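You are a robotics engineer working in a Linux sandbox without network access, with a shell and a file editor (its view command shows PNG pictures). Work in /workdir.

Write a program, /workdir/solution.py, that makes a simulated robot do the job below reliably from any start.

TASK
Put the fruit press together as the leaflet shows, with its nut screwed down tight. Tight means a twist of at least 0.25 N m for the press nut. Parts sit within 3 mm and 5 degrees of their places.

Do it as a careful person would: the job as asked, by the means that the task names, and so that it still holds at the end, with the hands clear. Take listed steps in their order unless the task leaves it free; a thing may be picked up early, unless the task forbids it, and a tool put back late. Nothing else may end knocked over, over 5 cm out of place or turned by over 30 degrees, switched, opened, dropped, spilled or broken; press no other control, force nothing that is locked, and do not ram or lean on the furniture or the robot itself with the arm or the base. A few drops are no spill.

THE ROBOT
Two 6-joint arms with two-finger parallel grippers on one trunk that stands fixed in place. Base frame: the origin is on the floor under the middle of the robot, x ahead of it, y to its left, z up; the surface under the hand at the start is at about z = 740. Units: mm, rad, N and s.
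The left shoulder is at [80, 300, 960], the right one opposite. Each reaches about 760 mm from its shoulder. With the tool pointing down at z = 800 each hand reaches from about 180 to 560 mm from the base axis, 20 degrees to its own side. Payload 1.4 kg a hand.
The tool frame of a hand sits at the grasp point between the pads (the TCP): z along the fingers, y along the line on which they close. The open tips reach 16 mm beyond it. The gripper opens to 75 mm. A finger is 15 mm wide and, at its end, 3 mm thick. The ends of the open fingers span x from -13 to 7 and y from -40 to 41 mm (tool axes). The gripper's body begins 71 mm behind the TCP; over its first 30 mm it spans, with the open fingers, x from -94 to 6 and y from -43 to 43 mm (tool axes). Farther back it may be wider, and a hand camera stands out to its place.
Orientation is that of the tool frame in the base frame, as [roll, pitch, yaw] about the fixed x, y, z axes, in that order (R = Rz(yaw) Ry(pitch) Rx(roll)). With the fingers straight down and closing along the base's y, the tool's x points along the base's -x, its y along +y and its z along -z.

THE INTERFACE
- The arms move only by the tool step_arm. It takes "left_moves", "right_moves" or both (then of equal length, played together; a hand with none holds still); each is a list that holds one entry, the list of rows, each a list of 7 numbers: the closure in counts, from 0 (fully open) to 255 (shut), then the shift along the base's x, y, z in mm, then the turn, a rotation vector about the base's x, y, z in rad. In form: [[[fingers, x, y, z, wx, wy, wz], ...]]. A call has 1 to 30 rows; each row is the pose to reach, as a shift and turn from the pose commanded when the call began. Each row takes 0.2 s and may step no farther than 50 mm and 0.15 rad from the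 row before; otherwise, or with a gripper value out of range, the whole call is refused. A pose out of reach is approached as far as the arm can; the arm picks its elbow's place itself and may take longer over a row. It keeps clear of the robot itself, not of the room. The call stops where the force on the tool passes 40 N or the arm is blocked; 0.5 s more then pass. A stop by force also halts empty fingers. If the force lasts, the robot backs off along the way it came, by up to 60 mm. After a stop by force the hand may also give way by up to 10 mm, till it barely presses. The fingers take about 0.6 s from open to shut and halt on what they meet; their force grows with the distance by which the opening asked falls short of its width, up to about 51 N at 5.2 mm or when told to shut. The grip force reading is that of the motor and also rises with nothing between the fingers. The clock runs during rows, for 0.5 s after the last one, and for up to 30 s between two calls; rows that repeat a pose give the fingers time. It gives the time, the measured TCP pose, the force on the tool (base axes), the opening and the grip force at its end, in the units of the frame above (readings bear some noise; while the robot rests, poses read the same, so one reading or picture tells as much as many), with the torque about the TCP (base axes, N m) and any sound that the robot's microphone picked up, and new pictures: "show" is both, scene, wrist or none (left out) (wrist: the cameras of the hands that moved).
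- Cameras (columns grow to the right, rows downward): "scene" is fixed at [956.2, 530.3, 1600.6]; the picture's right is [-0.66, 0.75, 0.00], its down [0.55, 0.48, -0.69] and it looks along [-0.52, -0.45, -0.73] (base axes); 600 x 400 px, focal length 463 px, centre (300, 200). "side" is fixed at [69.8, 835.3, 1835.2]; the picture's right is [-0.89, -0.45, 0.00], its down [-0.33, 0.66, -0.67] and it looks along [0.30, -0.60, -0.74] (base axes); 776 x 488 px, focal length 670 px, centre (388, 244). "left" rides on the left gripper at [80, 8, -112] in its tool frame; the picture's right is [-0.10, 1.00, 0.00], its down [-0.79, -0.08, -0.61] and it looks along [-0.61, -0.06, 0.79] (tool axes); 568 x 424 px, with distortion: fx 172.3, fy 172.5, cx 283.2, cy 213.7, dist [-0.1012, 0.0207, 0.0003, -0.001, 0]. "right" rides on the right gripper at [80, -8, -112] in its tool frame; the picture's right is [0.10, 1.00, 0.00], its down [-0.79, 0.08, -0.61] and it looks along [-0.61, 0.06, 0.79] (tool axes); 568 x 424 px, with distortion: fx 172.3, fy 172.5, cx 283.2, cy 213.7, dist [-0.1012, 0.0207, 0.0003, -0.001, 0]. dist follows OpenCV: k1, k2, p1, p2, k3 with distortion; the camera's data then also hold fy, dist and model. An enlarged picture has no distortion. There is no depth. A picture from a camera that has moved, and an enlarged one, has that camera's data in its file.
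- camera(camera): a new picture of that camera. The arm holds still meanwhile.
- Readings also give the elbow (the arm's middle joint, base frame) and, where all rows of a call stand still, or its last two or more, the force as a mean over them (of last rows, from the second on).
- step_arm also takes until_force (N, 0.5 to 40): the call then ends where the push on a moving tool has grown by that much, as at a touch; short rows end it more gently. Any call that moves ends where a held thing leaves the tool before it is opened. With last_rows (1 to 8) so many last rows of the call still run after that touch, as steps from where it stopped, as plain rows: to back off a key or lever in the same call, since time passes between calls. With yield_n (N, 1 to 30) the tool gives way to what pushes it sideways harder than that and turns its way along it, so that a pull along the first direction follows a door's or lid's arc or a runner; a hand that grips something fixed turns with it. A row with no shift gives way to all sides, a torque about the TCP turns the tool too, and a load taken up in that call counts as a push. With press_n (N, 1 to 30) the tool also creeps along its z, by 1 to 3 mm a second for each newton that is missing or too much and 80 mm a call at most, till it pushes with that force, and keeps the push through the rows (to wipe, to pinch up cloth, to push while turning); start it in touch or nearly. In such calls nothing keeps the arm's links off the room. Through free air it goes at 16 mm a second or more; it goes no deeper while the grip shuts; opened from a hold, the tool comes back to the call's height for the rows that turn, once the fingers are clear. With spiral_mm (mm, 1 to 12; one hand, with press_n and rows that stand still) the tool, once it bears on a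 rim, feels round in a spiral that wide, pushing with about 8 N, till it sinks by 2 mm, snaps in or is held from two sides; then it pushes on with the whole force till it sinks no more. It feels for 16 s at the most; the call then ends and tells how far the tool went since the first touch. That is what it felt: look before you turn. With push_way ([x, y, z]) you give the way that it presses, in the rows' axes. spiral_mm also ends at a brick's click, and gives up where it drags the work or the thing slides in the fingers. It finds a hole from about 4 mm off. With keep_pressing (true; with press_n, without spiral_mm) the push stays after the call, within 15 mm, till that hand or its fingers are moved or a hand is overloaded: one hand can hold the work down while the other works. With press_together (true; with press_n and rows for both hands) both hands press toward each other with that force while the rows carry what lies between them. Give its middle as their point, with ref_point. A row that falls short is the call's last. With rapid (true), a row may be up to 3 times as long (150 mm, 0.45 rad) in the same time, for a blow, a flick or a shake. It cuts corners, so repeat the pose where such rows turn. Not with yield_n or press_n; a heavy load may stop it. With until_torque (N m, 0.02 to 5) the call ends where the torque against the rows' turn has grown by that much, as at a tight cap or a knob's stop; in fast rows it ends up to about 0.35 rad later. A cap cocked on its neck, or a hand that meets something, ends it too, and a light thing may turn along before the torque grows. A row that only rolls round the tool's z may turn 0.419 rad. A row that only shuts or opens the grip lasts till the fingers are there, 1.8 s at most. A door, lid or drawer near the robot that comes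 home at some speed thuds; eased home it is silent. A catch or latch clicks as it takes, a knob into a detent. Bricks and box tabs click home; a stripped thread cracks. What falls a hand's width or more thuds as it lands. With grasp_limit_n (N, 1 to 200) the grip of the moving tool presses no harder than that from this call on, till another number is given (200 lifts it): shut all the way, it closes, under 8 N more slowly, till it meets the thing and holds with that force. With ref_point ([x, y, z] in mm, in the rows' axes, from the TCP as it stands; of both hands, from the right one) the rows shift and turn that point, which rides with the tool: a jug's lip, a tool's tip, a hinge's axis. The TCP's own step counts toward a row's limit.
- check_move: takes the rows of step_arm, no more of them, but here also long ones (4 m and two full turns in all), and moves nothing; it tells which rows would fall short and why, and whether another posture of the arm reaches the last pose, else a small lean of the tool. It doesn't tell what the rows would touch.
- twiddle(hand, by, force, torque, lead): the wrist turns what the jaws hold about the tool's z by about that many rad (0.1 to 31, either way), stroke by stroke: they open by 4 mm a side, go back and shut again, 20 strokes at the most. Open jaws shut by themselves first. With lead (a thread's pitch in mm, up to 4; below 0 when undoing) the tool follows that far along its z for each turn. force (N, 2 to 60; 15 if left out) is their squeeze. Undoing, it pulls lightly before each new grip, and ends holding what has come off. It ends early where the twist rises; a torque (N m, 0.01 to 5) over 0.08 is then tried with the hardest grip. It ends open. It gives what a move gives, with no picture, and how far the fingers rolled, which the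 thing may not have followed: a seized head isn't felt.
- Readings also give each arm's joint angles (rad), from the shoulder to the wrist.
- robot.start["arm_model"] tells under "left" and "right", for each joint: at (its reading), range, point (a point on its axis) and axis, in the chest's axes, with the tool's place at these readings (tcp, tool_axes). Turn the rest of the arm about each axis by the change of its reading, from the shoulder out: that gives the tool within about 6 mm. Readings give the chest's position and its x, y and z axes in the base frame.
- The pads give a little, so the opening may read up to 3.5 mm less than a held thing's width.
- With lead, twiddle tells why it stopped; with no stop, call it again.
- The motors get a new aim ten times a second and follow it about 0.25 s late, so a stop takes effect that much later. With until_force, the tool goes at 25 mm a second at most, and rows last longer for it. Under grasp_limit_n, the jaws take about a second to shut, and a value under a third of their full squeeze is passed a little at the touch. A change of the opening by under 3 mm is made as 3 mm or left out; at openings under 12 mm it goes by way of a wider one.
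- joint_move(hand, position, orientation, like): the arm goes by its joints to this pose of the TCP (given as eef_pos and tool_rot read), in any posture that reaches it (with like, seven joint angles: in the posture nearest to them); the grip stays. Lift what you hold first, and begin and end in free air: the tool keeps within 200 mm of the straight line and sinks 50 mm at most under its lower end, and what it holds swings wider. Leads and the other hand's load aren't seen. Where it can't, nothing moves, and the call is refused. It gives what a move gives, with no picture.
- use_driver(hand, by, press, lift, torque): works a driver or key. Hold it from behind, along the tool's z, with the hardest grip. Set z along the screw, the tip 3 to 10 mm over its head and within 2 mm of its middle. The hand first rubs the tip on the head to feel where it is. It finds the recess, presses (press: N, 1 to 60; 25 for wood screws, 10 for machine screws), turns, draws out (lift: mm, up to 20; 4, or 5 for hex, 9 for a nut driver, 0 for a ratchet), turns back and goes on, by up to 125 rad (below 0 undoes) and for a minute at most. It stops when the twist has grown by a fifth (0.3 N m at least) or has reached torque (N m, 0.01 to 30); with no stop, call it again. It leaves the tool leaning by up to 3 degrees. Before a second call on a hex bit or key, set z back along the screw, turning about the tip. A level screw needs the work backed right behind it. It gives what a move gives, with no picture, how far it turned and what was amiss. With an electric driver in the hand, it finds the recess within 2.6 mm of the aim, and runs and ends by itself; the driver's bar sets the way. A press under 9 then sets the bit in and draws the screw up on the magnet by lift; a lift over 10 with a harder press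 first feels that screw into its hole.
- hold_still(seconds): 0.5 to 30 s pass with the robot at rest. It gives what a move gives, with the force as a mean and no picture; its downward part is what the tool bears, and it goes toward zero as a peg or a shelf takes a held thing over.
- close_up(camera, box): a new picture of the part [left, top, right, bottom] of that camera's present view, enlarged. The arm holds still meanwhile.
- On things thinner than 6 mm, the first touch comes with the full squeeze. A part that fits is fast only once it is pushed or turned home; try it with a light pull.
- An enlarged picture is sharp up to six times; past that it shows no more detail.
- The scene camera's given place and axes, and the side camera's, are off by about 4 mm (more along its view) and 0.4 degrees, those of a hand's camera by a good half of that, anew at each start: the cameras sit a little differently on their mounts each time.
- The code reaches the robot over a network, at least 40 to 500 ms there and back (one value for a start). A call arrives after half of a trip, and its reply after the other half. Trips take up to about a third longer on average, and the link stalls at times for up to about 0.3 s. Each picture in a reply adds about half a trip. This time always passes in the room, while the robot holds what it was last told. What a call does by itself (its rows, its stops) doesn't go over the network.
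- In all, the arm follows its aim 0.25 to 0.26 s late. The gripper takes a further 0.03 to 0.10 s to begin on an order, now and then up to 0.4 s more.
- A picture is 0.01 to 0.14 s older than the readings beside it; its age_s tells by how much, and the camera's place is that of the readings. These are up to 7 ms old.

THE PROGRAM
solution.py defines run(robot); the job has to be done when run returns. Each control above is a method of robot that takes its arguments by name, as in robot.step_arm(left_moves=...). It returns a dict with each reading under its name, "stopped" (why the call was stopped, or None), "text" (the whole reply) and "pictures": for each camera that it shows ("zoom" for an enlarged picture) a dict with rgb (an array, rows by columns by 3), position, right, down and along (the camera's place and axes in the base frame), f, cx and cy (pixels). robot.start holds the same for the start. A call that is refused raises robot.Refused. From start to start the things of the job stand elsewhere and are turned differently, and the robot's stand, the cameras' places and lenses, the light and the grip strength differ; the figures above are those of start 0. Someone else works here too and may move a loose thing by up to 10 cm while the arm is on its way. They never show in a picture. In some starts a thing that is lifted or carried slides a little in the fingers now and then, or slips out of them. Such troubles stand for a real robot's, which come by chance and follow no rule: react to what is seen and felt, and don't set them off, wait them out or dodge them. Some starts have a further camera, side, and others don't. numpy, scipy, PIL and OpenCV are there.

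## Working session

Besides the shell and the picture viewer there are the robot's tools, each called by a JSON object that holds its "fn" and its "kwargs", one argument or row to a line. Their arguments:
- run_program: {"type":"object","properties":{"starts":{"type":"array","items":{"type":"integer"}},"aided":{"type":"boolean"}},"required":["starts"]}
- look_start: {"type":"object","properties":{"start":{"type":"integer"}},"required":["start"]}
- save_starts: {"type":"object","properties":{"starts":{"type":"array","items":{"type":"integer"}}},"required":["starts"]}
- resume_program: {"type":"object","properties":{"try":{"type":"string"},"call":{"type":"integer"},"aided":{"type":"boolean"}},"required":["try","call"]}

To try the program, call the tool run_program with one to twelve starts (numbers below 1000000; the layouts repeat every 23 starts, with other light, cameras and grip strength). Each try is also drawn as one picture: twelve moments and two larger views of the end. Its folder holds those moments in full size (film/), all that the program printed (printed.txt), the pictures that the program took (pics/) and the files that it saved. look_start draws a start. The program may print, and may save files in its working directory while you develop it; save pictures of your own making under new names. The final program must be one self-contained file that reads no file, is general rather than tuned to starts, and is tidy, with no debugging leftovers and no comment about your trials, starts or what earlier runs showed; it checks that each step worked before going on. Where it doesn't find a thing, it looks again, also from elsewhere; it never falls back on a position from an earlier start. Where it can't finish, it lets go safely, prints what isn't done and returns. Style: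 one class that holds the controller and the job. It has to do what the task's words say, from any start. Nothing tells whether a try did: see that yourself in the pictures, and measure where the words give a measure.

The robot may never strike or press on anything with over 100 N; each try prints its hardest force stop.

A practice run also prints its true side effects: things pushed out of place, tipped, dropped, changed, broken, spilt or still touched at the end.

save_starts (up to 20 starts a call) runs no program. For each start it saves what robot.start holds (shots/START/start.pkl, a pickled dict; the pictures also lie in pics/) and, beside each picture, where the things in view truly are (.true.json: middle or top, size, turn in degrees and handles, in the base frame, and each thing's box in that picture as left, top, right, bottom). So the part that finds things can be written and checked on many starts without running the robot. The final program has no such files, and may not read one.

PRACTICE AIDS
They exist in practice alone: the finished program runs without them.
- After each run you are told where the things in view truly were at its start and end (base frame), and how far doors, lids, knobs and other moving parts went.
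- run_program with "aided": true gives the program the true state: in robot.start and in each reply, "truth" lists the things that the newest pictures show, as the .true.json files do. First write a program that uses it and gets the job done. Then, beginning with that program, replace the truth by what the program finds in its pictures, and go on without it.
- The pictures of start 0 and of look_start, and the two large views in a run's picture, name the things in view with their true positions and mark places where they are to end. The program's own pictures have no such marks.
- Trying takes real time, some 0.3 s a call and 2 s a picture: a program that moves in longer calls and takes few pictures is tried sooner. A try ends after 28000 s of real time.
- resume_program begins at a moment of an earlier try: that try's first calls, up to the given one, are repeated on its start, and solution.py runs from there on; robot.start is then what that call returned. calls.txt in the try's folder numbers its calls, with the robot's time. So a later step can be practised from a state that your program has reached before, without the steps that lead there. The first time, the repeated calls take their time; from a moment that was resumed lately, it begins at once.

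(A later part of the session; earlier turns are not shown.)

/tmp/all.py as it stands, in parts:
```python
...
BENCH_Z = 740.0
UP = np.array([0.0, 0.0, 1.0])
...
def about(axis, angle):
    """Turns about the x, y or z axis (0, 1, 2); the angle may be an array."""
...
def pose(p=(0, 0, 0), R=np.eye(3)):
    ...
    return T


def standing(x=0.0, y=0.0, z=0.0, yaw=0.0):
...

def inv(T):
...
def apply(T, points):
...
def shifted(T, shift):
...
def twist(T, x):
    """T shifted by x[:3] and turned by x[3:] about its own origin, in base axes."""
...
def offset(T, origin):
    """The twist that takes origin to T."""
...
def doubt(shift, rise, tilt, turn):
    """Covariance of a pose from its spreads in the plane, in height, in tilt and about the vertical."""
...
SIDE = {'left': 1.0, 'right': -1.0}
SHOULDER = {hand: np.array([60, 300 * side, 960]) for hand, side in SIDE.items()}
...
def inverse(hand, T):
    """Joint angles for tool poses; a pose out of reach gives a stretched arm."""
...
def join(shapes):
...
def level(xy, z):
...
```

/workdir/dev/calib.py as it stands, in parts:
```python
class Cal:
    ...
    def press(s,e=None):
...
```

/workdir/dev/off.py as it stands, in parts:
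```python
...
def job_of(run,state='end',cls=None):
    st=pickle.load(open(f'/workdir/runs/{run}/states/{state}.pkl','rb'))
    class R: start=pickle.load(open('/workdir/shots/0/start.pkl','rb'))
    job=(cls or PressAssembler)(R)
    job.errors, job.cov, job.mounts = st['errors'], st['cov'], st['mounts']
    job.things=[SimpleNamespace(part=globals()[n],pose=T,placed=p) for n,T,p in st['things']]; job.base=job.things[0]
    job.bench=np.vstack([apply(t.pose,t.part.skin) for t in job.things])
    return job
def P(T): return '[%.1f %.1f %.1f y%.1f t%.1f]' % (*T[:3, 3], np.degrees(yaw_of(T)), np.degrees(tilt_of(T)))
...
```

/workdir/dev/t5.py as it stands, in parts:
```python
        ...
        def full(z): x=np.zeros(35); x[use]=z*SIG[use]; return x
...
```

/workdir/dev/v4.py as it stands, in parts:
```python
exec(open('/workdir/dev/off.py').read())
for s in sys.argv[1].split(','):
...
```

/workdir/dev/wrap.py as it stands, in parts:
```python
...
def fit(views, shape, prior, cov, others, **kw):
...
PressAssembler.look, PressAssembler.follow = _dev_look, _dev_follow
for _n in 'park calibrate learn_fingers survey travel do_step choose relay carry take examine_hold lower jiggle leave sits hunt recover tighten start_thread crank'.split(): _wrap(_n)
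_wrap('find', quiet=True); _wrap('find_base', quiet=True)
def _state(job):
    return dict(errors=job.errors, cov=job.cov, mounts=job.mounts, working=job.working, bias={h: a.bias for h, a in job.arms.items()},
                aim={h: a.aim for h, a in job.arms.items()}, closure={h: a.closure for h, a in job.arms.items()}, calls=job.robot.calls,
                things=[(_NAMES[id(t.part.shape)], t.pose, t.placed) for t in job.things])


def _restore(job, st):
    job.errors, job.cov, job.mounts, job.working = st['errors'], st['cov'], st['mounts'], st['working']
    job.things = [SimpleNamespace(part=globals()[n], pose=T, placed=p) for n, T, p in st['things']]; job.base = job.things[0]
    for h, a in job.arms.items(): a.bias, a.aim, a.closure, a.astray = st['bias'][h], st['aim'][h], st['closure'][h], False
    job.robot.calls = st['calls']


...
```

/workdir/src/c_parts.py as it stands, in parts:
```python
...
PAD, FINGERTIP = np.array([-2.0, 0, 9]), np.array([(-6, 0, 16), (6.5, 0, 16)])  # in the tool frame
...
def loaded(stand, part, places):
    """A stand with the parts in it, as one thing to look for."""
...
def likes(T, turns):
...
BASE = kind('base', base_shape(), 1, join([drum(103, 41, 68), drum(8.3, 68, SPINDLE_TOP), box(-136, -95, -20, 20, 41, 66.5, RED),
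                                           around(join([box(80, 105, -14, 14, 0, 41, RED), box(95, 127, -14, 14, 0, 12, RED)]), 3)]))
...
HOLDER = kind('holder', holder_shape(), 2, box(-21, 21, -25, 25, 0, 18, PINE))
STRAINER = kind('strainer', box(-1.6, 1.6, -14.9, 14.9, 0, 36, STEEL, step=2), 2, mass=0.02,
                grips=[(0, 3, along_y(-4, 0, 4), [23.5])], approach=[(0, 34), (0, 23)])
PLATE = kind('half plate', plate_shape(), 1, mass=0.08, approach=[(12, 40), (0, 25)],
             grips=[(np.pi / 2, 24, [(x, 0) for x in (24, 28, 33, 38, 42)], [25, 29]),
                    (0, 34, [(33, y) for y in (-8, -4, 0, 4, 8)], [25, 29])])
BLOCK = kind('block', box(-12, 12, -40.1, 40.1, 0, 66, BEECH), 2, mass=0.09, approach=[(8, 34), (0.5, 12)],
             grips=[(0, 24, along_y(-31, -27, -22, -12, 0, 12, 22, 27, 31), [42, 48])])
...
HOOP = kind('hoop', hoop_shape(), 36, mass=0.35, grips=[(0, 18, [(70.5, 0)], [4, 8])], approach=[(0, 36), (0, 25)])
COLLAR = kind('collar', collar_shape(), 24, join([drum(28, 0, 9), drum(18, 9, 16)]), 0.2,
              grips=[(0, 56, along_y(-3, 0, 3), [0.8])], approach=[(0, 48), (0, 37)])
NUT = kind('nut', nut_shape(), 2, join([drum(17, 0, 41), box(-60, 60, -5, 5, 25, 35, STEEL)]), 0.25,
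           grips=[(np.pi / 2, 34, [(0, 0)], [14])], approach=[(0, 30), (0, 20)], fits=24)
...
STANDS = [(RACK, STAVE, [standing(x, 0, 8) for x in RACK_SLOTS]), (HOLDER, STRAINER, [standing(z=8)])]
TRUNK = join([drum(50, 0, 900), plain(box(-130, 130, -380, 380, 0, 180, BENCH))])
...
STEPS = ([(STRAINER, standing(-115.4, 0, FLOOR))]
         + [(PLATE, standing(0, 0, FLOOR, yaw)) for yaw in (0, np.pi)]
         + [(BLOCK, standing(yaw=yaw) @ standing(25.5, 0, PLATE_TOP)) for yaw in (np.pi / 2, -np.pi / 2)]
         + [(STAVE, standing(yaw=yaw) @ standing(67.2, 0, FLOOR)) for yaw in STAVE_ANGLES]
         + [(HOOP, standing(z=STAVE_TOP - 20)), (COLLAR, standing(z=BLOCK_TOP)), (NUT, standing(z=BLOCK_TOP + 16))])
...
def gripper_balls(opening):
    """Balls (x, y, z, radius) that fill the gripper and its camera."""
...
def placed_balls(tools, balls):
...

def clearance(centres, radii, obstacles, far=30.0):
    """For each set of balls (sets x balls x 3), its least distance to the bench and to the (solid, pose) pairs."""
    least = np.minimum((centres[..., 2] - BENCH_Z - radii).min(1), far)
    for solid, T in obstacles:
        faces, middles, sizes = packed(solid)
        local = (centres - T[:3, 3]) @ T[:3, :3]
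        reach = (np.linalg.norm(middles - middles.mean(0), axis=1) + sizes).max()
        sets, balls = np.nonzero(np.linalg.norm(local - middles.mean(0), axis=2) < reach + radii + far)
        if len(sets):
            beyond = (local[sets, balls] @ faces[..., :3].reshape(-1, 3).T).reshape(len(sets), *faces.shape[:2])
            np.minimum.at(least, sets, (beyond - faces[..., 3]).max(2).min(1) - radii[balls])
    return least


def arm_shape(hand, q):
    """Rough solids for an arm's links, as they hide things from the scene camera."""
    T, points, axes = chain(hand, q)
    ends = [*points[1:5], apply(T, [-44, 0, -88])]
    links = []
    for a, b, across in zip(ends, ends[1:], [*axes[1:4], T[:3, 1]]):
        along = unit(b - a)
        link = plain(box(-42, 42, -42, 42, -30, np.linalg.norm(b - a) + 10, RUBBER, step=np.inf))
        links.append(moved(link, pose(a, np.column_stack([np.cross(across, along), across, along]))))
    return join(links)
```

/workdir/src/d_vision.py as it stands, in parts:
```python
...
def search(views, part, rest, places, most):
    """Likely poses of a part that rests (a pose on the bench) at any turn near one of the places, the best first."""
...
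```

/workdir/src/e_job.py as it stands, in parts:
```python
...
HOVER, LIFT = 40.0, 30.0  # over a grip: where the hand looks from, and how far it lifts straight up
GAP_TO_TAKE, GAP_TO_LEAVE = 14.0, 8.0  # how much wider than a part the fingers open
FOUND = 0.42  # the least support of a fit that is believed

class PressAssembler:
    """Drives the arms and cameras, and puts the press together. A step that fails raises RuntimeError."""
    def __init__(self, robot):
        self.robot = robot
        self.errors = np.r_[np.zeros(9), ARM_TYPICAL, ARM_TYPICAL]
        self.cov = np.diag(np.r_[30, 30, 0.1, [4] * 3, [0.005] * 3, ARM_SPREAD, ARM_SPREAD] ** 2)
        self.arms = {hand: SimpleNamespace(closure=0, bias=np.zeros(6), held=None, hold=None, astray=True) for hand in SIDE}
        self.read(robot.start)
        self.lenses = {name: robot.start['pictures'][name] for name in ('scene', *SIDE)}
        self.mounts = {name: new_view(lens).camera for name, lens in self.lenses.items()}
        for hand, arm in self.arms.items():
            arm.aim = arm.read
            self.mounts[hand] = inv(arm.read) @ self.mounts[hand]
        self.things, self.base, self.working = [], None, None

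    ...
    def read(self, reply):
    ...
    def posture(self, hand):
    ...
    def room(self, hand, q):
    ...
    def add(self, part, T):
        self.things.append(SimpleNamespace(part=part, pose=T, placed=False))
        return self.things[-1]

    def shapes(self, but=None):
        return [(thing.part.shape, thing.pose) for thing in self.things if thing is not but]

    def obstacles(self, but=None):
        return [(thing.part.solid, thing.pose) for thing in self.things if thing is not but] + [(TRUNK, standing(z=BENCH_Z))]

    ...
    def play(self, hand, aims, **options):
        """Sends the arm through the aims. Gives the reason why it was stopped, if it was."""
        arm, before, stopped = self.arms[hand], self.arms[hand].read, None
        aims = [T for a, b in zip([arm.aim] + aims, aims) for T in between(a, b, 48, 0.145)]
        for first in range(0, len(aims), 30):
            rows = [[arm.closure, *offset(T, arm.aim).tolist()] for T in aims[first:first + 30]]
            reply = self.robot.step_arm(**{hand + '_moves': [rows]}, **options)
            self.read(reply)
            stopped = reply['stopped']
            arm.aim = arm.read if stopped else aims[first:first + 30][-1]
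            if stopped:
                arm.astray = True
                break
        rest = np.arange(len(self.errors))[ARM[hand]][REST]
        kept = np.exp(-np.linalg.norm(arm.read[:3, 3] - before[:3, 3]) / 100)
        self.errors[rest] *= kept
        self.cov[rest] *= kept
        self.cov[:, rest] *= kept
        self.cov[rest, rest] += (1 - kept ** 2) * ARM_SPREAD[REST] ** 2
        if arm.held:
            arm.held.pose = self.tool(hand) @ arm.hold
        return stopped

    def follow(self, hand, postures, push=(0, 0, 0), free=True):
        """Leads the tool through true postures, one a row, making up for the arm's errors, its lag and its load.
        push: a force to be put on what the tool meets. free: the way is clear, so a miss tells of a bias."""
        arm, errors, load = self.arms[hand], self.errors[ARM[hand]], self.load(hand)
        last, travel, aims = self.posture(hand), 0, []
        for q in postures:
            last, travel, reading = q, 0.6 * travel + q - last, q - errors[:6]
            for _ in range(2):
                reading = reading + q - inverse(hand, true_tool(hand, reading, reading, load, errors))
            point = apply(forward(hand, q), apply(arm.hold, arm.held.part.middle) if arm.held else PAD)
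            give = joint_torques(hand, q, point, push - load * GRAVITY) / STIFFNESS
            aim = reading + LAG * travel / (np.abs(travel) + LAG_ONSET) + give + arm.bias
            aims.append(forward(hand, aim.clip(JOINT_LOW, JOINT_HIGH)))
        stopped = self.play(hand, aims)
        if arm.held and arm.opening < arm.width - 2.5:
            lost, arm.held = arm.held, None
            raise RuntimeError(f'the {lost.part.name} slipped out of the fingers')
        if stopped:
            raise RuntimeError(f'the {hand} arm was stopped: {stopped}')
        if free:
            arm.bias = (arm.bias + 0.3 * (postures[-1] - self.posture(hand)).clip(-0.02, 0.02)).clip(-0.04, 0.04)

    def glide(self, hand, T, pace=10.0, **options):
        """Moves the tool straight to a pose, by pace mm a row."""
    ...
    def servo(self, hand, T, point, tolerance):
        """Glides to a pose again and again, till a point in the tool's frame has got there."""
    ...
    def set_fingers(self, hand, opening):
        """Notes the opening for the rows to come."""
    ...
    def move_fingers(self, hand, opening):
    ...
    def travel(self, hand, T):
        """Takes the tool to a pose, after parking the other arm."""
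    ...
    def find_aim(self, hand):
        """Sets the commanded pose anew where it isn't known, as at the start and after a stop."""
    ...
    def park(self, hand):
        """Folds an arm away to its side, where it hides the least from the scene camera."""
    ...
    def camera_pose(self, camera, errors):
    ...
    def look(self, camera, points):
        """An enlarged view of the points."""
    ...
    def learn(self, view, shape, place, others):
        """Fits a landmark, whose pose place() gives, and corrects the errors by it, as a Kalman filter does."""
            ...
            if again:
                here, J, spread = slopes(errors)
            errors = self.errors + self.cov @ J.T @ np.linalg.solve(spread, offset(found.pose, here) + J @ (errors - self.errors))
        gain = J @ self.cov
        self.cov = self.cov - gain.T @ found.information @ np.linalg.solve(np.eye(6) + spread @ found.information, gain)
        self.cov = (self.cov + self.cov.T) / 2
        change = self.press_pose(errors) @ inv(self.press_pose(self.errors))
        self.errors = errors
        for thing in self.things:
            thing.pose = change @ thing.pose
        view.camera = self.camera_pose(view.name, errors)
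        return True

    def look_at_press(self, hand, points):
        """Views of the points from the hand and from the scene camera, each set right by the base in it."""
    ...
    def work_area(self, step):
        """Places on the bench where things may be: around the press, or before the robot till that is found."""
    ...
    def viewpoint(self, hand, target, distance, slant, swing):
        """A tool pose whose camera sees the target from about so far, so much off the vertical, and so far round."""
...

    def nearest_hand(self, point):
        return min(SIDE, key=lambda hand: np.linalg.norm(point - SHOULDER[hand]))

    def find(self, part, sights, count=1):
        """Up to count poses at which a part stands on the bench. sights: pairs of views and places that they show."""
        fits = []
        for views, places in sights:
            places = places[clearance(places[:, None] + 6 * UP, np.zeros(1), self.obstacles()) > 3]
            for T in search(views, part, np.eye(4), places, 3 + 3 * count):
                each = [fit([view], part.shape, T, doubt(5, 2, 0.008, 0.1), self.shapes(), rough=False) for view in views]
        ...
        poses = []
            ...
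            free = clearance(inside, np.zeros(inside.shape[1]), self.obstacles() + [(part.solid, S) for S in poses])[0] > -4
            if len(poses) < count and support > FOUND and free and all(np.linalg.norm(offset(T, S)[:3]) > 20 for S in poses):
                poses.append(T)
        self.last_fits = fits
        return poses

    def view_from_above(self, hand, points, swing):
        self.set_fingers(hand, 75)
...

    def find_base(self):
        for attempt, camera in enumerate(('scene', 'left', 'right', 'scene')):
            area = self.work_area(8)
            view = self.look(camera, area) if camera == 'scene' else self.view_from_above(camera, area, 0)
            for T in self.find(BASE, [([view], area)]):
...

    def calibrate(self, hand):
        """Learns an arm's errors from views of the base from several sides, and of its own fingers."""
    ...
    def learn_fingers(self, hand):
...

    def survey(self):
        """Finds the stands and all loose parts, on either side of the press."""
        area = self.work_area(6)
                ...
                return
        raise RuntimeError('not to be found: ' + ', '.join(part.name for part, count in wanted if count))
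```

```bash
cd /workdir && python - <<'E'
p='/workdir/src/e_job.py'; s=open(p).read()
a=s.index("    def survey(self)")
s=s[:a]
s=s.replace("        self.last_fits = fits\n","")
s=s.replace("FOUND = 0.42  # the least support of a fit that is believed","FOUND, SURE = 0.42, 0.58  # the least support of a fit that is believed: where a thing is expected, and elsewhere")
s=s.replace("if len(poses) < count and support > FOUND and free","if len(poses) < count and support > SURE and free")
s=s.replace("for T in search(views, part, np.eye(4), places, 3 + 3 * count):","for T in search(views, part, pose(-part.middle * [1, 1, 0]), places, 3 + 3 * count):")
a=s.index("    def view_from_above"); b=s.index("    def find_base")
s=s[:a]+'''    def view_from_above(self, hand, points, slant, swing):
        self.set_fingers(hand, 75)
        self.travel(hand, self.viewpoint(hand, points.mean(0), 250 + 0.3 * np.ptp(points, axis=0).max(), slant, swing))
        return self.look(hand, points)

'''+s[b:]
s=s.replace("self.view_from_above(camera, area, 0)","self.view_from_above(camera, area, 0.6, 0)")
s=s.replace("for attempt, camera in enumerate(('scene', 'left', 'right', 'scene')):","for camera in ('scene', 'left', 'right'):")
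s=s.replace('''        for thing in self.things:
            thing.pose = change @ thing.pose
''','''        for thing in self.things:
            thing.pose = change @ thing.pose
        self.move_held()
''')
s=s.replace('''        if arm.held:
            arm.held.pose = self.tool(hand) @ arm.hold
        return stopped
''','''        self.move_held()
        return stopped
''')
s=s.replace('''    def shapes(self''','''    def move_held(self):
        for hand, arm in self.arms.items():
            if arm.held:
                arm.held.pose = self.tool(hand) @ arm.hold

    def shapes(self''')
s=s.replace("SimpleNamespace(part=part, pose=T, placed=False)","SimpleNamespace(part=part, pose=T, placed=False, lost=False)")
s=s.replace("return [(thing.part.shape, thing.pose) for thing in self.things if thing is not but]","return [(thing.part.shape, thing.pose) for thing in self.things if thing is not but and not thing.lost]")
s=s.replace("        return [(thing.part.solid, thing.pose) for thing in self.things if thing is not but] + [(TRUNK, standing(z=BENCH_Z))]",
"        things = [(thing.part.solid, thing.pose) for thing in self.things if thing is not but and not thing.lost]\n        return things + [(TRUNK, standing(z=BENCH_Z))]")
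s=s.replace('''            lost, arm.held = arm.held, None
            raise RuntimeError(f'the {lost.part.name} slipped out of the fingers')''','''            thing, arm.held = arm.held, None
            thing.lost = True
            raise RuntimeError(f'the {thing.part.name} slipped out of the fingers')''')
open(p,'w').write(s)
E
cat > src/f_job.py <<'E'
    def survey(self):
        """Finds the stands and all loose parts, on either side of the press."""
        area = self.work_area(7)
        local = apply(inv(self.base.pose), area)
        sides = [local[:, 1] >= 0, local[:, 1] < 0]
        if self.working:
            self.park(self.working)
        overviews = [self.look('scene', np.vstack([area[side], area[side] + 100 * UP])) for side in sides]
        wanted = [[loaded(*STANDS[0]), 2], [BLOCK, 2], [PLATE, 2], [loaded(*STANDS[1]), 1], [NUT, 1], [COLLAR, 1], [HOOP, 1]]
        for zone, slant, swing in ((local[:, 0] < 90, 0.3, 0), (local[:, 0] > -50, 0.6, 0), (local[:, 0] < 0, 0.3, 0.6),
                                   (local[:, 0] > -150, 0.5, -0.6)):
            sights = []
            for overview, side in sorted(zip(overviews, sides), key=lambda pair: self.nearest_hand(area[pair[1]]) != self.working):
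                view = self.view_from_above(self.nearest_hand(area[side]), area[side & zone], slant, swing)
                self.learn(view, BASE.shape, self.press_pose, self.shapes(self.base))
                sights.append(([overview, view], area[side]))
            for overview in overviews:
                overview.camera = self.camera_pose('scene', self.errors)
            for entry in wanted:
                part, count = entry
                for T in self.find(part, sights, count) if count else ():
                    entry[1] -= 1
                    for piece, place in getattr(part, 'pieces', [(part, np.eye(4))]):
                        self.add(piece, T @ place)
            if not any(count for _, count in wanted):
                self.bench = np.vstack([apply(thing.pose, thing.part.skin) for thing in self.things])
                return
        raise RuntimeError('not to be found: ' + ', '.join(part.name for part, count in wanted if count))

    def hunt(self, thing):
        """Looks for a thing that isn't where it was, near that place first."""
        area = self.work_area(5)
        distances = np.linalg.norm((area - apply(thing.pose, thing.part.middle))[:, :2], axis=1)
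        for radius, slant, swing in ((130, 0.35, 0), (130, 0.6, 0.7), (220, 0.4, -0.7), (400, 0.4, 0), (1000, 0.5, 0.4)):
            places = area[distances < radius]
            view = self.view_from_above(self.nearest_hand(places), places, slant, swing)
            for T in self.find(thing.part, [([view, self.look('scene', places)], places)]):
                thing.pose, thing.lost = T, False
                return
        raise RuntimeError(f'the {thing.part.name} is lost')

    # ---- planning

    def rate(self, hand, part, poses, shifts, gap, obstacles):
        """The merit of each grip on a part (0 where it won't do), in the best of its like poses, and that pose. The
        tool has to reach each of the shifts from there, with the fingers that much wider than the part."""
        stops = [shifted(poses[:, None] @ part.grips.tools, shift) for shift in [np.zeros(3), *shifts]]
        spare = np.min([self.room(hand, inverse(hand, T)) for T in stops], 0)
        clear = np.full(spare.shape, -np.inf)
        for width in np.unique(part.grips.widths):
            chosen, balls = (spare > 0.03) & (part.grips.widths == width), gripper_balls(width + gap)
            for T in stops:
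                least = clearance(placed_balls(T[chosen], balls), balls[:, 3], obstacles, 6)
                clear[chosen] = least if T is stops[0] else np.minimum(clear[chosen], least)
                chosen &= clear > -1
        merit = 1.5 + np.minimum(spare / 0.2, 1) + 1.5 * np.clip(clear / 5, -1, 1) - part.grips.costs / 2
        merit = np.where(clear > -0.5, merit, 0)
        return SimpleNamespace(hand=hand, merit=merit.max(0), poses=poses[merit.argmax(0)], shifts=shifts)

    def ways_to_take(self, thing, T):
        return [self.rate(hand, thing.part, likes(T, thing.part.turns), [HOVER * UP], GAP_TO_TAKE, self.obstacles(thing))
                for hand in SIDE]

    def ways_to_leave(self, part, T, approach, but):
        return [self.rate(hand, part, likes(T, part.fits), approach @ T[:3, :3].T, GAP_TO_LEAVE, self.obstacles(but))
                for hand in SIDE]

    def best_plan(self, thing, takes, leaves):
        """The best hand and grip that serve both to take a thing and to leave it."""
        merits = np.array([np.sqrt(take.merit * leave.merit) + 0.1 * (take.hand == self.working) * (take.merit * leave.merit > 0)
                           for take, leave in zip(takes, leaves)])
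        side, grip = np.unravel_index(merits.argmax(), merits.shape)
        return SimpleNamespace(thing=thing, hand=takes[side].hand, merit=merits.max(), start=takes[side].poses[grip],
                               end=inv(self.base.pose) @ leaves[side].poses[grip], shifts=leaves[side].shifts, final=False,
                               tool=thing.part.grips.tools[grip], width=thing.part.grips.widths[grip])

    def choose(self, part, places):
        """A plan to bring a loose part to the first of the places, such that the other ones find parts too."""
        loose = [thing for thing in self.things if thing.part is part and not thing.placed]
        astray = [thing for thing in loose if self.in_press(thing.pose)]
        takes = [self.ways_to_take(thing, thing.pose) for thing in loose]
        leaves = [self.ways_to_leave(part, self.base.pose @ place, part.approach, (astray or [None])[0]) for place in places]
        plans = [[self.best_plan(thing, take, leave) for thing, take in zip(loose, takes)] for leave in leaves]
        merits = np.array([[plan.merit for plan in row] for row in plans])
        merits[0] = 2 * merits[0] + [20 * any(thing is other for other in astray) for thing in loose]
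        chosen = linear_sum_assignment(merits, maximize=True)[1][0]
        plan = plans[0][chosen]
        plan.final = True
        return plan if plan.merit > GOOD else self.relay(plan, takes[chosen], leaves[0])

    def in_press(self, T):
        return np.linalg.norm((T - self.base.pose)[:2, 3]) < 125 and T[2, 3] > BENCH_Z + 35

    def spots(self, thing):
        """Where a thing may be set down for a while, the nearest first, each with its approach."""
        for stand, part, slots in STANDS:
            if part is thing.part:
                poses = [other.pose @ slot for other in self.things if other.part is stand for slot in slots]
                taken = [other.pose for other in self.things if other.part is part and other is not thing]
                return [(T, part.approach) for T in poses if all(np.linalg.norm((T - S)[:3, 3]) > 20 for S in taken)]
        part, here = thing.part, apply(thing.pose, thing.part.middle)
        outline = cv2.convexHull(self.bench[:, :2].astype(np.float32))
        places = level(here[:2] + np.mgrid[-280:281:35, -280:281:35].reshape(2, -1).T, BENCH_Z)
        places = [p for p in places[np.argsort(np.linalg.norm(places - here, axis=1))]
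                  if cv2.pointPolygonTest(outline, tuple(p[:2]), True) > 25]
        yaws = np.arange(0, 2 * np.pi / part.turns, np.pi / 6)
        poses = np.array([standing(*p, yaw) @ pose(-part.middle * [1, 1, 0]) for p in places for yaw in yaws])
        skins = placed_balls(poses, part.skin) + 25 * UP
        clear = np.minimum(*(clearance(skins - down * UP * (skins[..., 2:] > BENCH_Z + 40), np.zeros(len(part.skin)),
                                       self.obstacles(thing)) for down in (0, 20)))
        return [(T, np.array([25 * UP, 6 * UP])) for T in poses[clear > 12]]

    def relay(self, direct, takes, leaves):
        """A plan that sets a thing down where a hand can take it on to its place, if that beats the direct plan."""
        thing, best, merit = direct.thing, direct, direct.merit + 0.4
        for count, (T, approach) in enumerate(self.spots(thing)):
            first = self.best_plan(thing, takes, self.ways_to_leave(thing.part, T, approach, thing))
            if first.merit > merit:
                both = min(first.merit, self.best_plan(thing, self.ways_to_take(thing, T), leaves).merit)
                if both > merit:
                    best, merit = first, both
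            if merit > min(GOOD + 0.8 - count / 60, max(leave.merit.max() for leave in leaves) - 0.3) and best.merit > 0:
                break
        if best.merit == 0:
            raise RuntimeError(f'no hand can bring the {thing.part.name} to its place')
        return best

    # ---- handling

    def take(self, plan):
        """Grips a thing and lifts it."""
        hand, thing, arm = plan.hand, plan.thing, self.arms[plan.hand]
        thing.pose = plan.start
        self.set_fingers(hand, plan.width + GAP_TO_TAKE)
        self.travel(hand, shifted(thing.pose @ plan.tool, HOVER * UP))
        skin = apply(thing.pose, thing.part.skin)
        view = self.look(hand, np.vstack([skin + shift for shift in 14 * np.vstack([np.eye(3), -np.eye(3)])]))
        found = fit([view], thing.part.shape, thing.pose, doubt(4, 1.5, 0.01, 0.06), self.shapes(thing))
        if found.support < FOUND:
            thing.lost = True
            raise RuntimeError(f'the {thing.part.name} is not where it was')
        thing.pose = found.pose
        T = thing.pose @ plan.tool
        self.servo(hand, shifted(T, (HOVER - 8) * UP), PAD, 3)
        self.glide(hand, shifted(T, 3 * UP))
        self.servo(hand, T, PAD, 1.5)
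        self.move_fingers(hand, 0)
        if not plan.width - 4.5 < arm.opening < plan.width + 3:
            thing.lost = True
            raise RuntimeError(f'the fingers missed the {thing.part.name}')
        # Closing centres the part and squares it to the pads; the rest of the tool's miss stays in the hold.
        miss = offset(inv(T @ pose(PAD)) @ self.tool(hand) @ pose(PAD), np.eye(4)) * [1, 0, 1, 0, 1, 0]
        arm.held, arm.width = thing, arm.opening
        arm.hold = pose(PAD) @ inv(twist(np.eye(4), miss)) @ inv(plan.tool @ pose(PAD))
        skins = apply(thing.pose, thing.part.skin) + np.arange(2, LIFT + 1, 2)[:, None, None] * UP
        headroom = clearance(skins, np.zeros(skins.shape[1]), [(BASE.solid, self.base.pose)])
        tight = headroom < np.minimum(headroom[0] - 1, 1.9)
        self.glide(hand, shifted(self.tool(hand), (max(2 * tight.argmax() - 3, 4) if tight.any() else LIFT) * UP), 8)

    def examine_hold(self, hand):
        """Measures how the held thing lies in the fingers."""
        arm = self.arms[hand]
        thing = arm.held
        points = apply(thing.pose, thing.part.skin)
        views = self.look_at_press(hand, points) if self.in_press(thing.pose) else [self.look(hand, points)]
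        T = self.tool(hand)
        lever = np.eye(6)
        lever[:3, 3:] = np.cross(arm.hold[:3, 3] - PAD, np.eye(3))
        for slide in (2.5, 8):
            spread = np.kron(np.eye(2), T[:3, :3]) @ lever * [slide, 0.8, slide, 0.02, 0.025 * slide, 0.02]
            found = fit(views, thing.part.shape, thing.pose, spread @ spread.T, self.shapes(thing))
            if found.support > FOUND:
                arm.hold, thing.pose = inv(T) @ found.pose, found.pose
                return
        raise RuntimeError(f'the {thing.part.name} is not seen in the fingers')

    def height_over(self, hand, target):
        return self.arms[hand].held.pose[2, 3] - target[2, 3]

    def jiggle(self, hand, T, force):
        """Presses down and feels round in a small spiral."""
        turns = np.linspace(0, 4 * np.pi, 17)
        circle = about(2, turns)[..., 0] * (2.5 * np.sin(turns / 4) ** 0.5)[:, None].clip(0)
        self.follow(hand, inverse(hand, shifted(T, circle)), push=-force * UP, free=False)

    def lower(self, hand, target, height):
        """Lowers the held thing from that height into its guides. Tells whether it went home."""
        T = target @ inv(self.arms[hand].hold)
        for stage in [height - 11, -2.5] if height > 15 else [-2.5]:
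            self.glide(hand, shifted(T, stage * UP), 5, free=False)
            forces = [3, 6, 9]
            while self.height_over(hand, target) > max(stage, 0) + 3:
                if not forces:
                    return False
                self.jiggle(hand, shifted(T, (self.height_over(hand, target) - 2) * UP), forces.pop(0))
        return True

    def leave(self, hand):
        """Eases the arm, opens the fingers and draws them up."""
        arm = self.arms[hand]
        arm.held = None
        self.follow(hand, [self.posture(hand)], free=False)
        self.move_fingers(hand, max(arm.opening + GAP_TO_LEAVE + 2, 13))
        self.glide(hand, shifted(self.tool(hand), LIFT * UP))

    def put(self, plan):
        """Brings the held thing to the plan's end and leaves it there."""
        hand, arm = plan.hand, self.arms[plan.hand]

        def tool_at(shift):
            return shifted(self.base.pose @ plan.end, shift) @ inv(arm.hold)

        self.travel(hand, tool_at(plan.shifts[0]))
        for _ in range(3):
            self.examine_hold(hand)
            self.servo(hand, tool_at(plan.shifts[-1] + 4 * UP), arm.hold[:3, 3], 2.5)
            self.servo(hand, tool_at(plan.shifts[-1]), arm.hold[:3, 3], 1.0)
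            if self.lower(hand, self.base.pose @ plan.end, plan.shifts[-1][2]):
                self.leave(hand)
                return
            self.glide(hand, tool_at(plan.shifts[-1] + 6 * UP))
        raise RuntimeError(f'the {plan.thing.part.name} does not go into its place')

    def sits(self, plan):
        """Looks whether the thing just left sits in its place."""
        thing, part = plan.thing, plan.thing.part
        views = self.look_at_press(plan.hand, apply(thing.pose, part.skin))
        found = fit(views, part.shape, thing.pose, doubt(2, 3, 0.03, 0.04), self.shapes(thing))
        thing.pose, thing.lost = found.pose, found.support < FOUND
        miss = offset(found.pose @ pose(part.middle), self.base.pose @ plan.end @ pose(part.middle))
        turn = miss[3:] if part.fits < 10 else miss[3:5]
        return not thing.lost and np.linalg.norm(miss[:3]) < 2.6 and np.linalg.norm(turn) < np.radians(4)

    def recover(self):
        """Frees the working hand after a step has failed."""
        hand = self.working
        if self.arms[hand].held:
            raise RuntimeError('still holding')
        self.move_fingers(hand, self.arms[hand].opening + GAP_TO_LEAVE + 2)
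        self.glide(hand, shifted(self.tool(hand), LIFT * UP))

    # ---- the job

    def prepare(self):
        for hand in SIDE:
            self.find_aim(hand)
            self.follow(hand, np.linspace(self.posture(hand), self.posture(hand) - [0, 0.25, 0, 0, 0, 0], 5)[1:])
            self.park(hand)
        self.find_base()
        for hand in SIDE:
            self.calibrate(hand)
            self.learn_fingers(hand)
        self.survey()

    def do_step(self, number):
        part = STEPS[number][0]
        places = [place for other, place in STEPS[number:] if other is part]
        for _ in range(7):
            for thing in self.things:
                if thing.lost:
                    self.hunt(thing)
            plan = self.choose(part, places)
            try:
                self.take(plan)
                self.put(plan)
                if plan.final and (part is NUT or self.sits(plan)):
                    plan.thing.placed = True
                    return
            except RuntimeError as trouble:
                print(f'{trouble}; trying again')
                self.recover()
        raise RuntimeError(f'the {part.name} does not stay in its place')

    def assemble(self):
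        self.prepare()
        for number in range(len(STEPS)):
            self.do_step(number)


def run(robot):
    PressAssembler(robot).assemble()
E
python - <<'E'
p='/workdir/src/e_job.py'; s=open(p).read()
s=s.replace('''    def nearest_hand(self, point):
        return min(SIDE, key=lambda hand: np.linalg.norm(point - SHOULDER[hand]))''','''    def nearest_hand(self, points):
        return min(SIDE, key=lambda hand: np.linalg.norm(points.mean(0) - SHOULDER[hand]))''')
s=s.replace("FOUND, SURE =","GOOD = 2.6  # the merit of a grip that needs no better\nFOUND, SURE =")
s=s.replace("self.things, self.base, self.working = [], None, None","self.things, self.base, self.bench, self.working = [], None, None, None")
open(p,'w').write(s)
p='/workdir/dev/off.py'; s=open(p).read()
s=s.replace("pose=T,placed=p)","pose=T,placed=p,lost=False)")
open(p,'w').write(s)
p='/workdir/dev/wrap.py'; s=open(p).read()
s=s.replace("pose=T, placed=p)","pose=T, placed=p, lost=False)").replace("relay carry take","relay take put")
s=s.replace("calls=job.robot.calls,","calls=job.robot.calls, bench=job.bench,").replace("    job.robot.calls = st['calls']","    job.robot.calls = st['calls']; job.bench = st['bench']")
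open(p,'w').write(s)
E
cat > dev/v5.py <<'E'
exec(open('/workdir/dev/off.py').read())
# offline dry run of the planner on surveyed layouts
def dry(J,s,verbose):
    B=J.base.pose; have=[t.part for t in J.things]; out=[]
    if not any(p is NUT for p in have): J.add(NUT,B@standing(-125,400,0,1.57))
    if not any(p is STRAINER for p in have): J.add(HOLDER,B@standing(-120,230,0,.2)); J.add(STRAINER,B@standing(-120,230,8,.2))
    for n,(part,place) in enumerate(STEPS):
        for k in range(3):
            t=time.time()
            try: plan=J.choose(part,[p for o,p in STEPS[n:] if o is part])
            except Exception as e: out.append(f'\n   {n} {part.name} FAIL {e} {time.time()-t:.0f}s\n'); [x for x in J.things if x.part is part and not x.placed][0].placed=True; break
            G=plan.tool; lean=np.degrees(np.arctan2(-G[2,0],-G[2,2]))
            out.append(f'{part.name[:3]}{"" if plan.final else "*"}:{plan.hand[0]}{plan.merit:.1f}/{lean:.0f}/{plan.width}'+(f'({time.time()-t:.0f}s)' if time.time()-t>3 else ''))
            if verbose: print(n,out[-1],P(plan.start),P(B@plan.end),apply(G,PAD),time.time()-t)
            plan.thing.pose=B@plan.end; J.working=plan.hand
            if plan.final: plan.thing.placed=True; break
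    print(s,' '.join(out),flush=True)
if __name__=='__main__':
  for s in sys.argv[1].split(','): dry(job_of('008_start'+s),s,len(sys.argv)>2)
E
python dev/v5.py 0 v
```

```text
0 str:l3.7/15/3 [514.2 90.2 748.0 y30.4 t0.0] [397.8 -49.5 786.1 y-0.1 t0.0] [ 0.    0.   32.46] 0.42459678649902344
1 hal:r2.8/-25/34 [337.5 -370.2 740.0 y1.5 t0.0] [513.2 -49.7 786.1 y-0.1 t0.0] [33.   -8.   37.03] 1.1832966804504395
2 hal:r2.8/-20/34 [337.2 -370.8 740.0 y1.5 t0.0] [513.2 -49.7 786.1 y179.9 t0.0] [33.    8.   32.95] 0.6973960399627686
3 blo:r3.8/30/24 [618.4 -347.1 740.0 y105.7 t0.0] [513.2 -24.2 808.1 y89.9 t0.0] [ 0.   31.   52.31] 1.2913293838500977
4 blo:r3.8/30/24 [613.9 -249.4 740.0 y93.2 t0.0] [513.2 -75.2 808.1 y89.9 t0.0] [ 0.   31.   52.31] 0.5912811756134033
5 sta:l3.7/50/10(6s) [498.3 288.9 748.0 y90.2 t0.0] [577.1 -29.0 786.1 y17.9 t0.0] [ 0.   -6.   87.01] 6.476122617721558
6 sta:r3.8/40/10(7s) [503.6 -341.5 748.0 y84.5 t0.0] [577.1 -70.5 786.1 y161.9 t0.0] [ 0.    0.   86.83] 6.647916078567505
7 sta:l3.9/30/10(6s) [498.8 162.9 748.0 y90.2 t0.0] [552.8 4.6 786.1 y53.9 t0.0] [ 0.    6.   86.31] 6.219965696334839
8 sta:r3.9/25/10(6s) [507.6 -299.6 748.0 y84.5 t0.0] [552.6 -104.1 786.1 y125.9 t0.0] [ 0.    6.   85.94] 5.646528720855713
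9 sta:r4.1/15/10(6s) [511.6 -257.8 748.0 y84.5 t0.0] [513.1 -116.9 786.1 y89.9 t0.0] [ 0.    0.   84.96] 5.524796485900879
10 sta:l3.9/25/10(5s) [498.5 246.9 748.0 y90.2 t0.0] [513.3 17.5 786.1 y89.9 t0.0] [ 0.    0.   85.94] 4.848177909851074
11 sta:r3.7/20/10(4s) [515.7 -216.0 748.0 y84.5 t0.0] [473.8 4.7 786.1 y125.9 t0.0] [ 0.   -6.   89.49] 3.973083972930908
12 sta:r3.9/10/10(3s) [519.7 -174.2 748.0 y84.5 t0.0] [473.6 -104.0 786.1 y53.9 t0.0] [ 0.   -6.   88.37] 3.0597808361053467
13 sta:l3.9/30/10 [498.6 204.9 748.0 y90.2 t0.0] [449.3 -28.8 786.1 y-18.1 t0.0] [ 0.    0.   86.31] 1.88189697265625
14 sta:l4.0/25/10 [498.1 330.9 748.0 y90.2 t0.0] [449.3 -70.4 786.1 y17.9 t0.0] [ 0.    0.   85.94] 1.0399229526519775
15 hoo:l3.9/25/18 [636.5 304.8 740.0 y-176.8 t0.0] [513.2 -49.7 866.1 y179.9 t0.0] [70.5   0.   17.94] 1.477198839187622
16 col:r3.2/-20/56(5s) [361.8 57.5 740.0 y-134.8 t0.0] [513.2 -49.7 874.1 y-0.1 t0.0] [ 0.   -3.    8.75] 4.5548622608184814
17 nut:l3.9/35/34 [408.6 357.0 740.0 y-76.3 t0.0] [513.2 -49.7 890.1 y-60.1 t0.0] [ 0.    0.   24.61] 0.7225170135498047
0 str:l3.7/15/3 hal:r2.8/-25/34 hal:r2.8/-20/34 blo:r3.8/30/24 blo:r3.8/30/24 sta:l3.7/50/10(6s) sta:r3.8/40/10(7s) sta:l3.9/30/10(6s) sta:r3.9/25/10(6s) sta:r4.1/15/10(6s) sta:l3.9/25/10(5s) sta:r3.7/20/10(4s) sta:r3.9/10/10(3s) sta:l3.9/30/10 sta:l4.0/25/10 hoo:l3.9/25/18 col:r3.2/-20/56(5s) nut:l3.9/35/34
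```

```bash
cd /workdir && python - <<'E'
p='/workdir/src/c_parts.py'; s=open(p).read()
a=s.index("def clearance("); b=s.index("def arm_shape")
s=s[:a]+'''def clearance(centres, radii, obstacles, far=30.0):
    """For each set of balls (sets x balls x 3), its least distance to the bench and to the (solid, pose) pairs."""
    x, y, z = np.moveaxis(centres, -1, 0).copy()
    least, reach = (z - BENCH_Z - radii).min(1, initial=far), radii + far
    west, east, south, north, under = x - reach, x + reach, y - reach, y + reach, z - reach
    for solid, T in obstacles:
        corners = apply(T, np.vstack(solid.corners))
        low, high = corners.min(0), corners.max(0)
        sets, balls = np.nonzero((under < high[2]) & (east > low[0]) & (west < high[0]) & (north > low[1]) & (south < high[1]))
        if len(sets):
            local = ((centres[sets, balls] - T[:3, 3]) @ T[:3, :3]).T
            gaps = np.min([(faces[:, :3] @ local - faces[:, 3:]).max(0) for faces in solid.planes], 0)
            np.minimum.at(least, sets, gaps - radii[balls])
    return least


'''+s[b:]
open(p,'w').write(s)
E
python dev/v5.py 0,1,2,4,5,6 > /tmp/o1 & python dev/v5.py 7,8,10,11,13,14 > /tmp/o2; wait; cat /tmp/o1 /tmp/o2
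```

```text
0 str:l3.7/15/3 hal:r2.8/-25/34 hal:r2.8/-20/34 blo:r3.8/30/24 blo:r3.8/30/24 sta:l3.7/50/10 sta:r3.8/40/10 sta:l3.9/30/10 sta:r3.9/25/10 sta:r4.1/15/10 sta:l3.9/25/10 sta:r3.7/20/10 sta:r3.9/10/10 sta:l3.9/30/10 sta:l4.0/25/10 hoo:l3.9/25/18 col:r3.2/-20/56 nut:l3.9/35/34
1 str:l3.7/10/3 hal:r2.9/-35/34 hal*:r4.1/5/24 hal:l3.5/30/24 blo:r3.7/30/24 blo:r3.8/35/24 sta:l3.5/55/10 sta:r3.7/45/10 sta:l3.8/35/10 sta:r3.9/25/10 sta:r4.1/15/10 sta:l3.9/25/10 sta:r3.7/25/10 sta:r3.9/15/10 sta:l3.8/40/10 sta:l4.0/30/10 hoo:l3.9/30/18 col:r3.1/40/56 nut:l3.9/35/34
2 str:l3.7/10/3 
   1 half plate FAIL no hand can bring the half plate to its place 3s
 hal*:r3.9/-0/34 hal:r3.9/30/24 blo:r3.6/55/24 blo:r3.8/30/24 sta:l3.2/60/10 sta:r3.2/60/10 sta:l3.8/40/10 sta:r3.8/40/10 sta:r4.0/30/10 sta:l3.9/30/10 sta:r3.5/35/10 sta:l3.5/35/10 sta:r3.9/30/10 sta:l3.9/30/10 hoo:l3.9/35/18 
   16 collar FAIL no hand can bring the collar to its place 1s
 
   17 nut FAIL no hand can bring the nut to its place 2s

4 str:l3.7/10/3 hal*:r4.0/-0/24 hal:r3.0/-30/34 hal:r3.0/-30/34 blo:r3.8/30/24 blo:r3.4/30/24 sta:l3.6/50/10 sta:r3.7/40/10 sta:l3.8/35/10 sta:r3.9/25/10 sta:r4.1/15/10 sta:l3.9/25/10 sta:r3.7/20/10 sta:r3.9/10/10 sta:l3.8/35/10 sta:l4.0/30/10 hoo:l3.9/30/18 col:r3.2/-25/56 nut:l3.9/35/34
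5 str:l3.7/5/3 hal:l2.7/60/34 hal:l3.9/30/24 blo:l3.3/40/24 blo*:l4.1/20/24 blo:l3.8/-0/24 sta:l4.1/-0/10 sta:l4.1/5/10 sta:l4.0/25/10 sta:l4.1/-5/10 sta:l4.1/5/10 sta:l4.1/5/10 sta:l3.9/10/10 sta:l3.5/35/10 sta:l3.5/55/10 sta:l2.9/45/33 hoo:l4.0/5/18 col:l3.4/20/56 
   17 nut FAIL no hand can bring the nut to its place 5s

6 str:l3.7/20/3 
   1 half plate FAIL no hand can bring the half plate to its place 5s
 hal:r2.7/-25/34 blo*:r3.5/50/24 blo:r3.3/40/24 blo*:r3.6/50/24 blo:r3.8/40/24 sta:r3.6/45/33 sta:r3.6/55/10 sta:l3.8/40/10 sta:r3.8/35/10 sta:r4.0/25/10 sta:l3.9/35/10 sta:r3.6/30/10 sta:l3.4/40/10 sta:l2.9/45/33 sta:l3.9/35/10 hoo:l3.7/50/18 col:l2.9/50/56 nut:l3.9/45/34
7 str:l3.7/20/3 
   1 half plate FAIL no hand can bring the half plate to its place 4s
 hal:r2.9/-30/34 blo:r3.5/30/24 blo:r2.4/30/24 sta:r3.5/45/33 sta:r3.5/60/10 sta:l3.8/40/10 sta:r3.8/35/10 sta:r4.0/25/10 sta:l3.9/35/10 sta:r3.6/30/10 sta:l3.4/40/10 sta:l2.9/45/33 sta:l3.9/35/10 hoo:l3.6/50/18 col:l2.9/50/56 nut:l3.9/45/34
8 str:r3.7/5/3 hal:r3.0/-30/34 hal:r3.0/-30/34 blo:r3.8/30/24 blo:r3.1/25/24 sta:r3.9/25/33 sta:r4.0/35/10 sta:r3.9/35/10 sta:r4.0/25/10 sta:r4.1/10/10 sta:r4.1/20/10 sta:r3.9/10/10 sta:r3.2/50/10 sta:r3.6/60/10 sta:l3.7/45/10 hoo:l3.7/50/18 col:r3.2/-20/56 nut:r3.9/45/34
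10 str:l3.7/10/3 hal:r2.8/-35/34 hal:r2.7/60/34 blo:r3.8/30/24 blo:r3.8/30/24 sta:l3.7/50/10 sta:r3.8/40/10 sta:l3.9/30/10 sta:r3.9/25/10 sta:r4.1/15/10 sta:l3.9/25/10 sta:r3.7/20/10 sta:r3.9/10/10 sta:l3.9/30/10 sta:l4.0/25/10 hoo:l3.9/35/18 col:r3.2/35/56 nut:l3.9/35/34
11 str:l3.7/5/3 hal:l4.0/-0/24 hal*:l3.9/15/34 hal:l3.9/30/24 blo:l3.8/30/24 
   4 block FAIL no hand can bring the block to its place 6s
 sta:l4.1/-0/10 sta:l4.1/-0/10 sta:l4.0/30/10 sta:l4.1/-0/10 sta:l4.1/5/10 sta:l4.1/5/10 sta:l2.9/45/33 sta:l3.8/50/10 sta:l2.8/50/33 sta:l2.7/55/33 hoo:l4.0/5/18 col:l3.2/40/56 nut:l4.1/-0/34
13 str:l3.7/10/3 hal*:r4.0/5/24 hal:r3.0/-30/34 hal:r2.9/-35/34 blo:r3.8/30/24 blo:r3.8/30/24 sta:l3.7/50/10 sta:r3.8/40/10 sta:l3.9/30/10 sta:r3.9/25/10 sta:r4.1/15/10 sta:l3.9/25/10 sta:r3.7/20/10 sta:r3.9/15/10 sta:l3.8/35/10 sta:l4.0/25/10 hoo:l3.7/50/18 col:r3.2/-20/56 nut:l3.9/35/34
14 str:l3.7/10/3 
   1 half plate FAIL no hand can bring the half plate to its place 2s
 hal:r2.6/-30/34 blo:r3.8/35/24 blo:r3.8/30/24 sta:l3.4/60/10 sta:r3.4/60/10 sta:l3.8/35/10 sta:r3.8/35/10 sta:r4.0/30/10 sta:l3.9/30/10 sta:l3.6/35/10 sta:l3.6/35/10 sta:r3.9/30/10 sta:r3.4/55/10 hoo:l3.7/40/18 col:l2.9/50/56 nut:l3.9/40/34
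```

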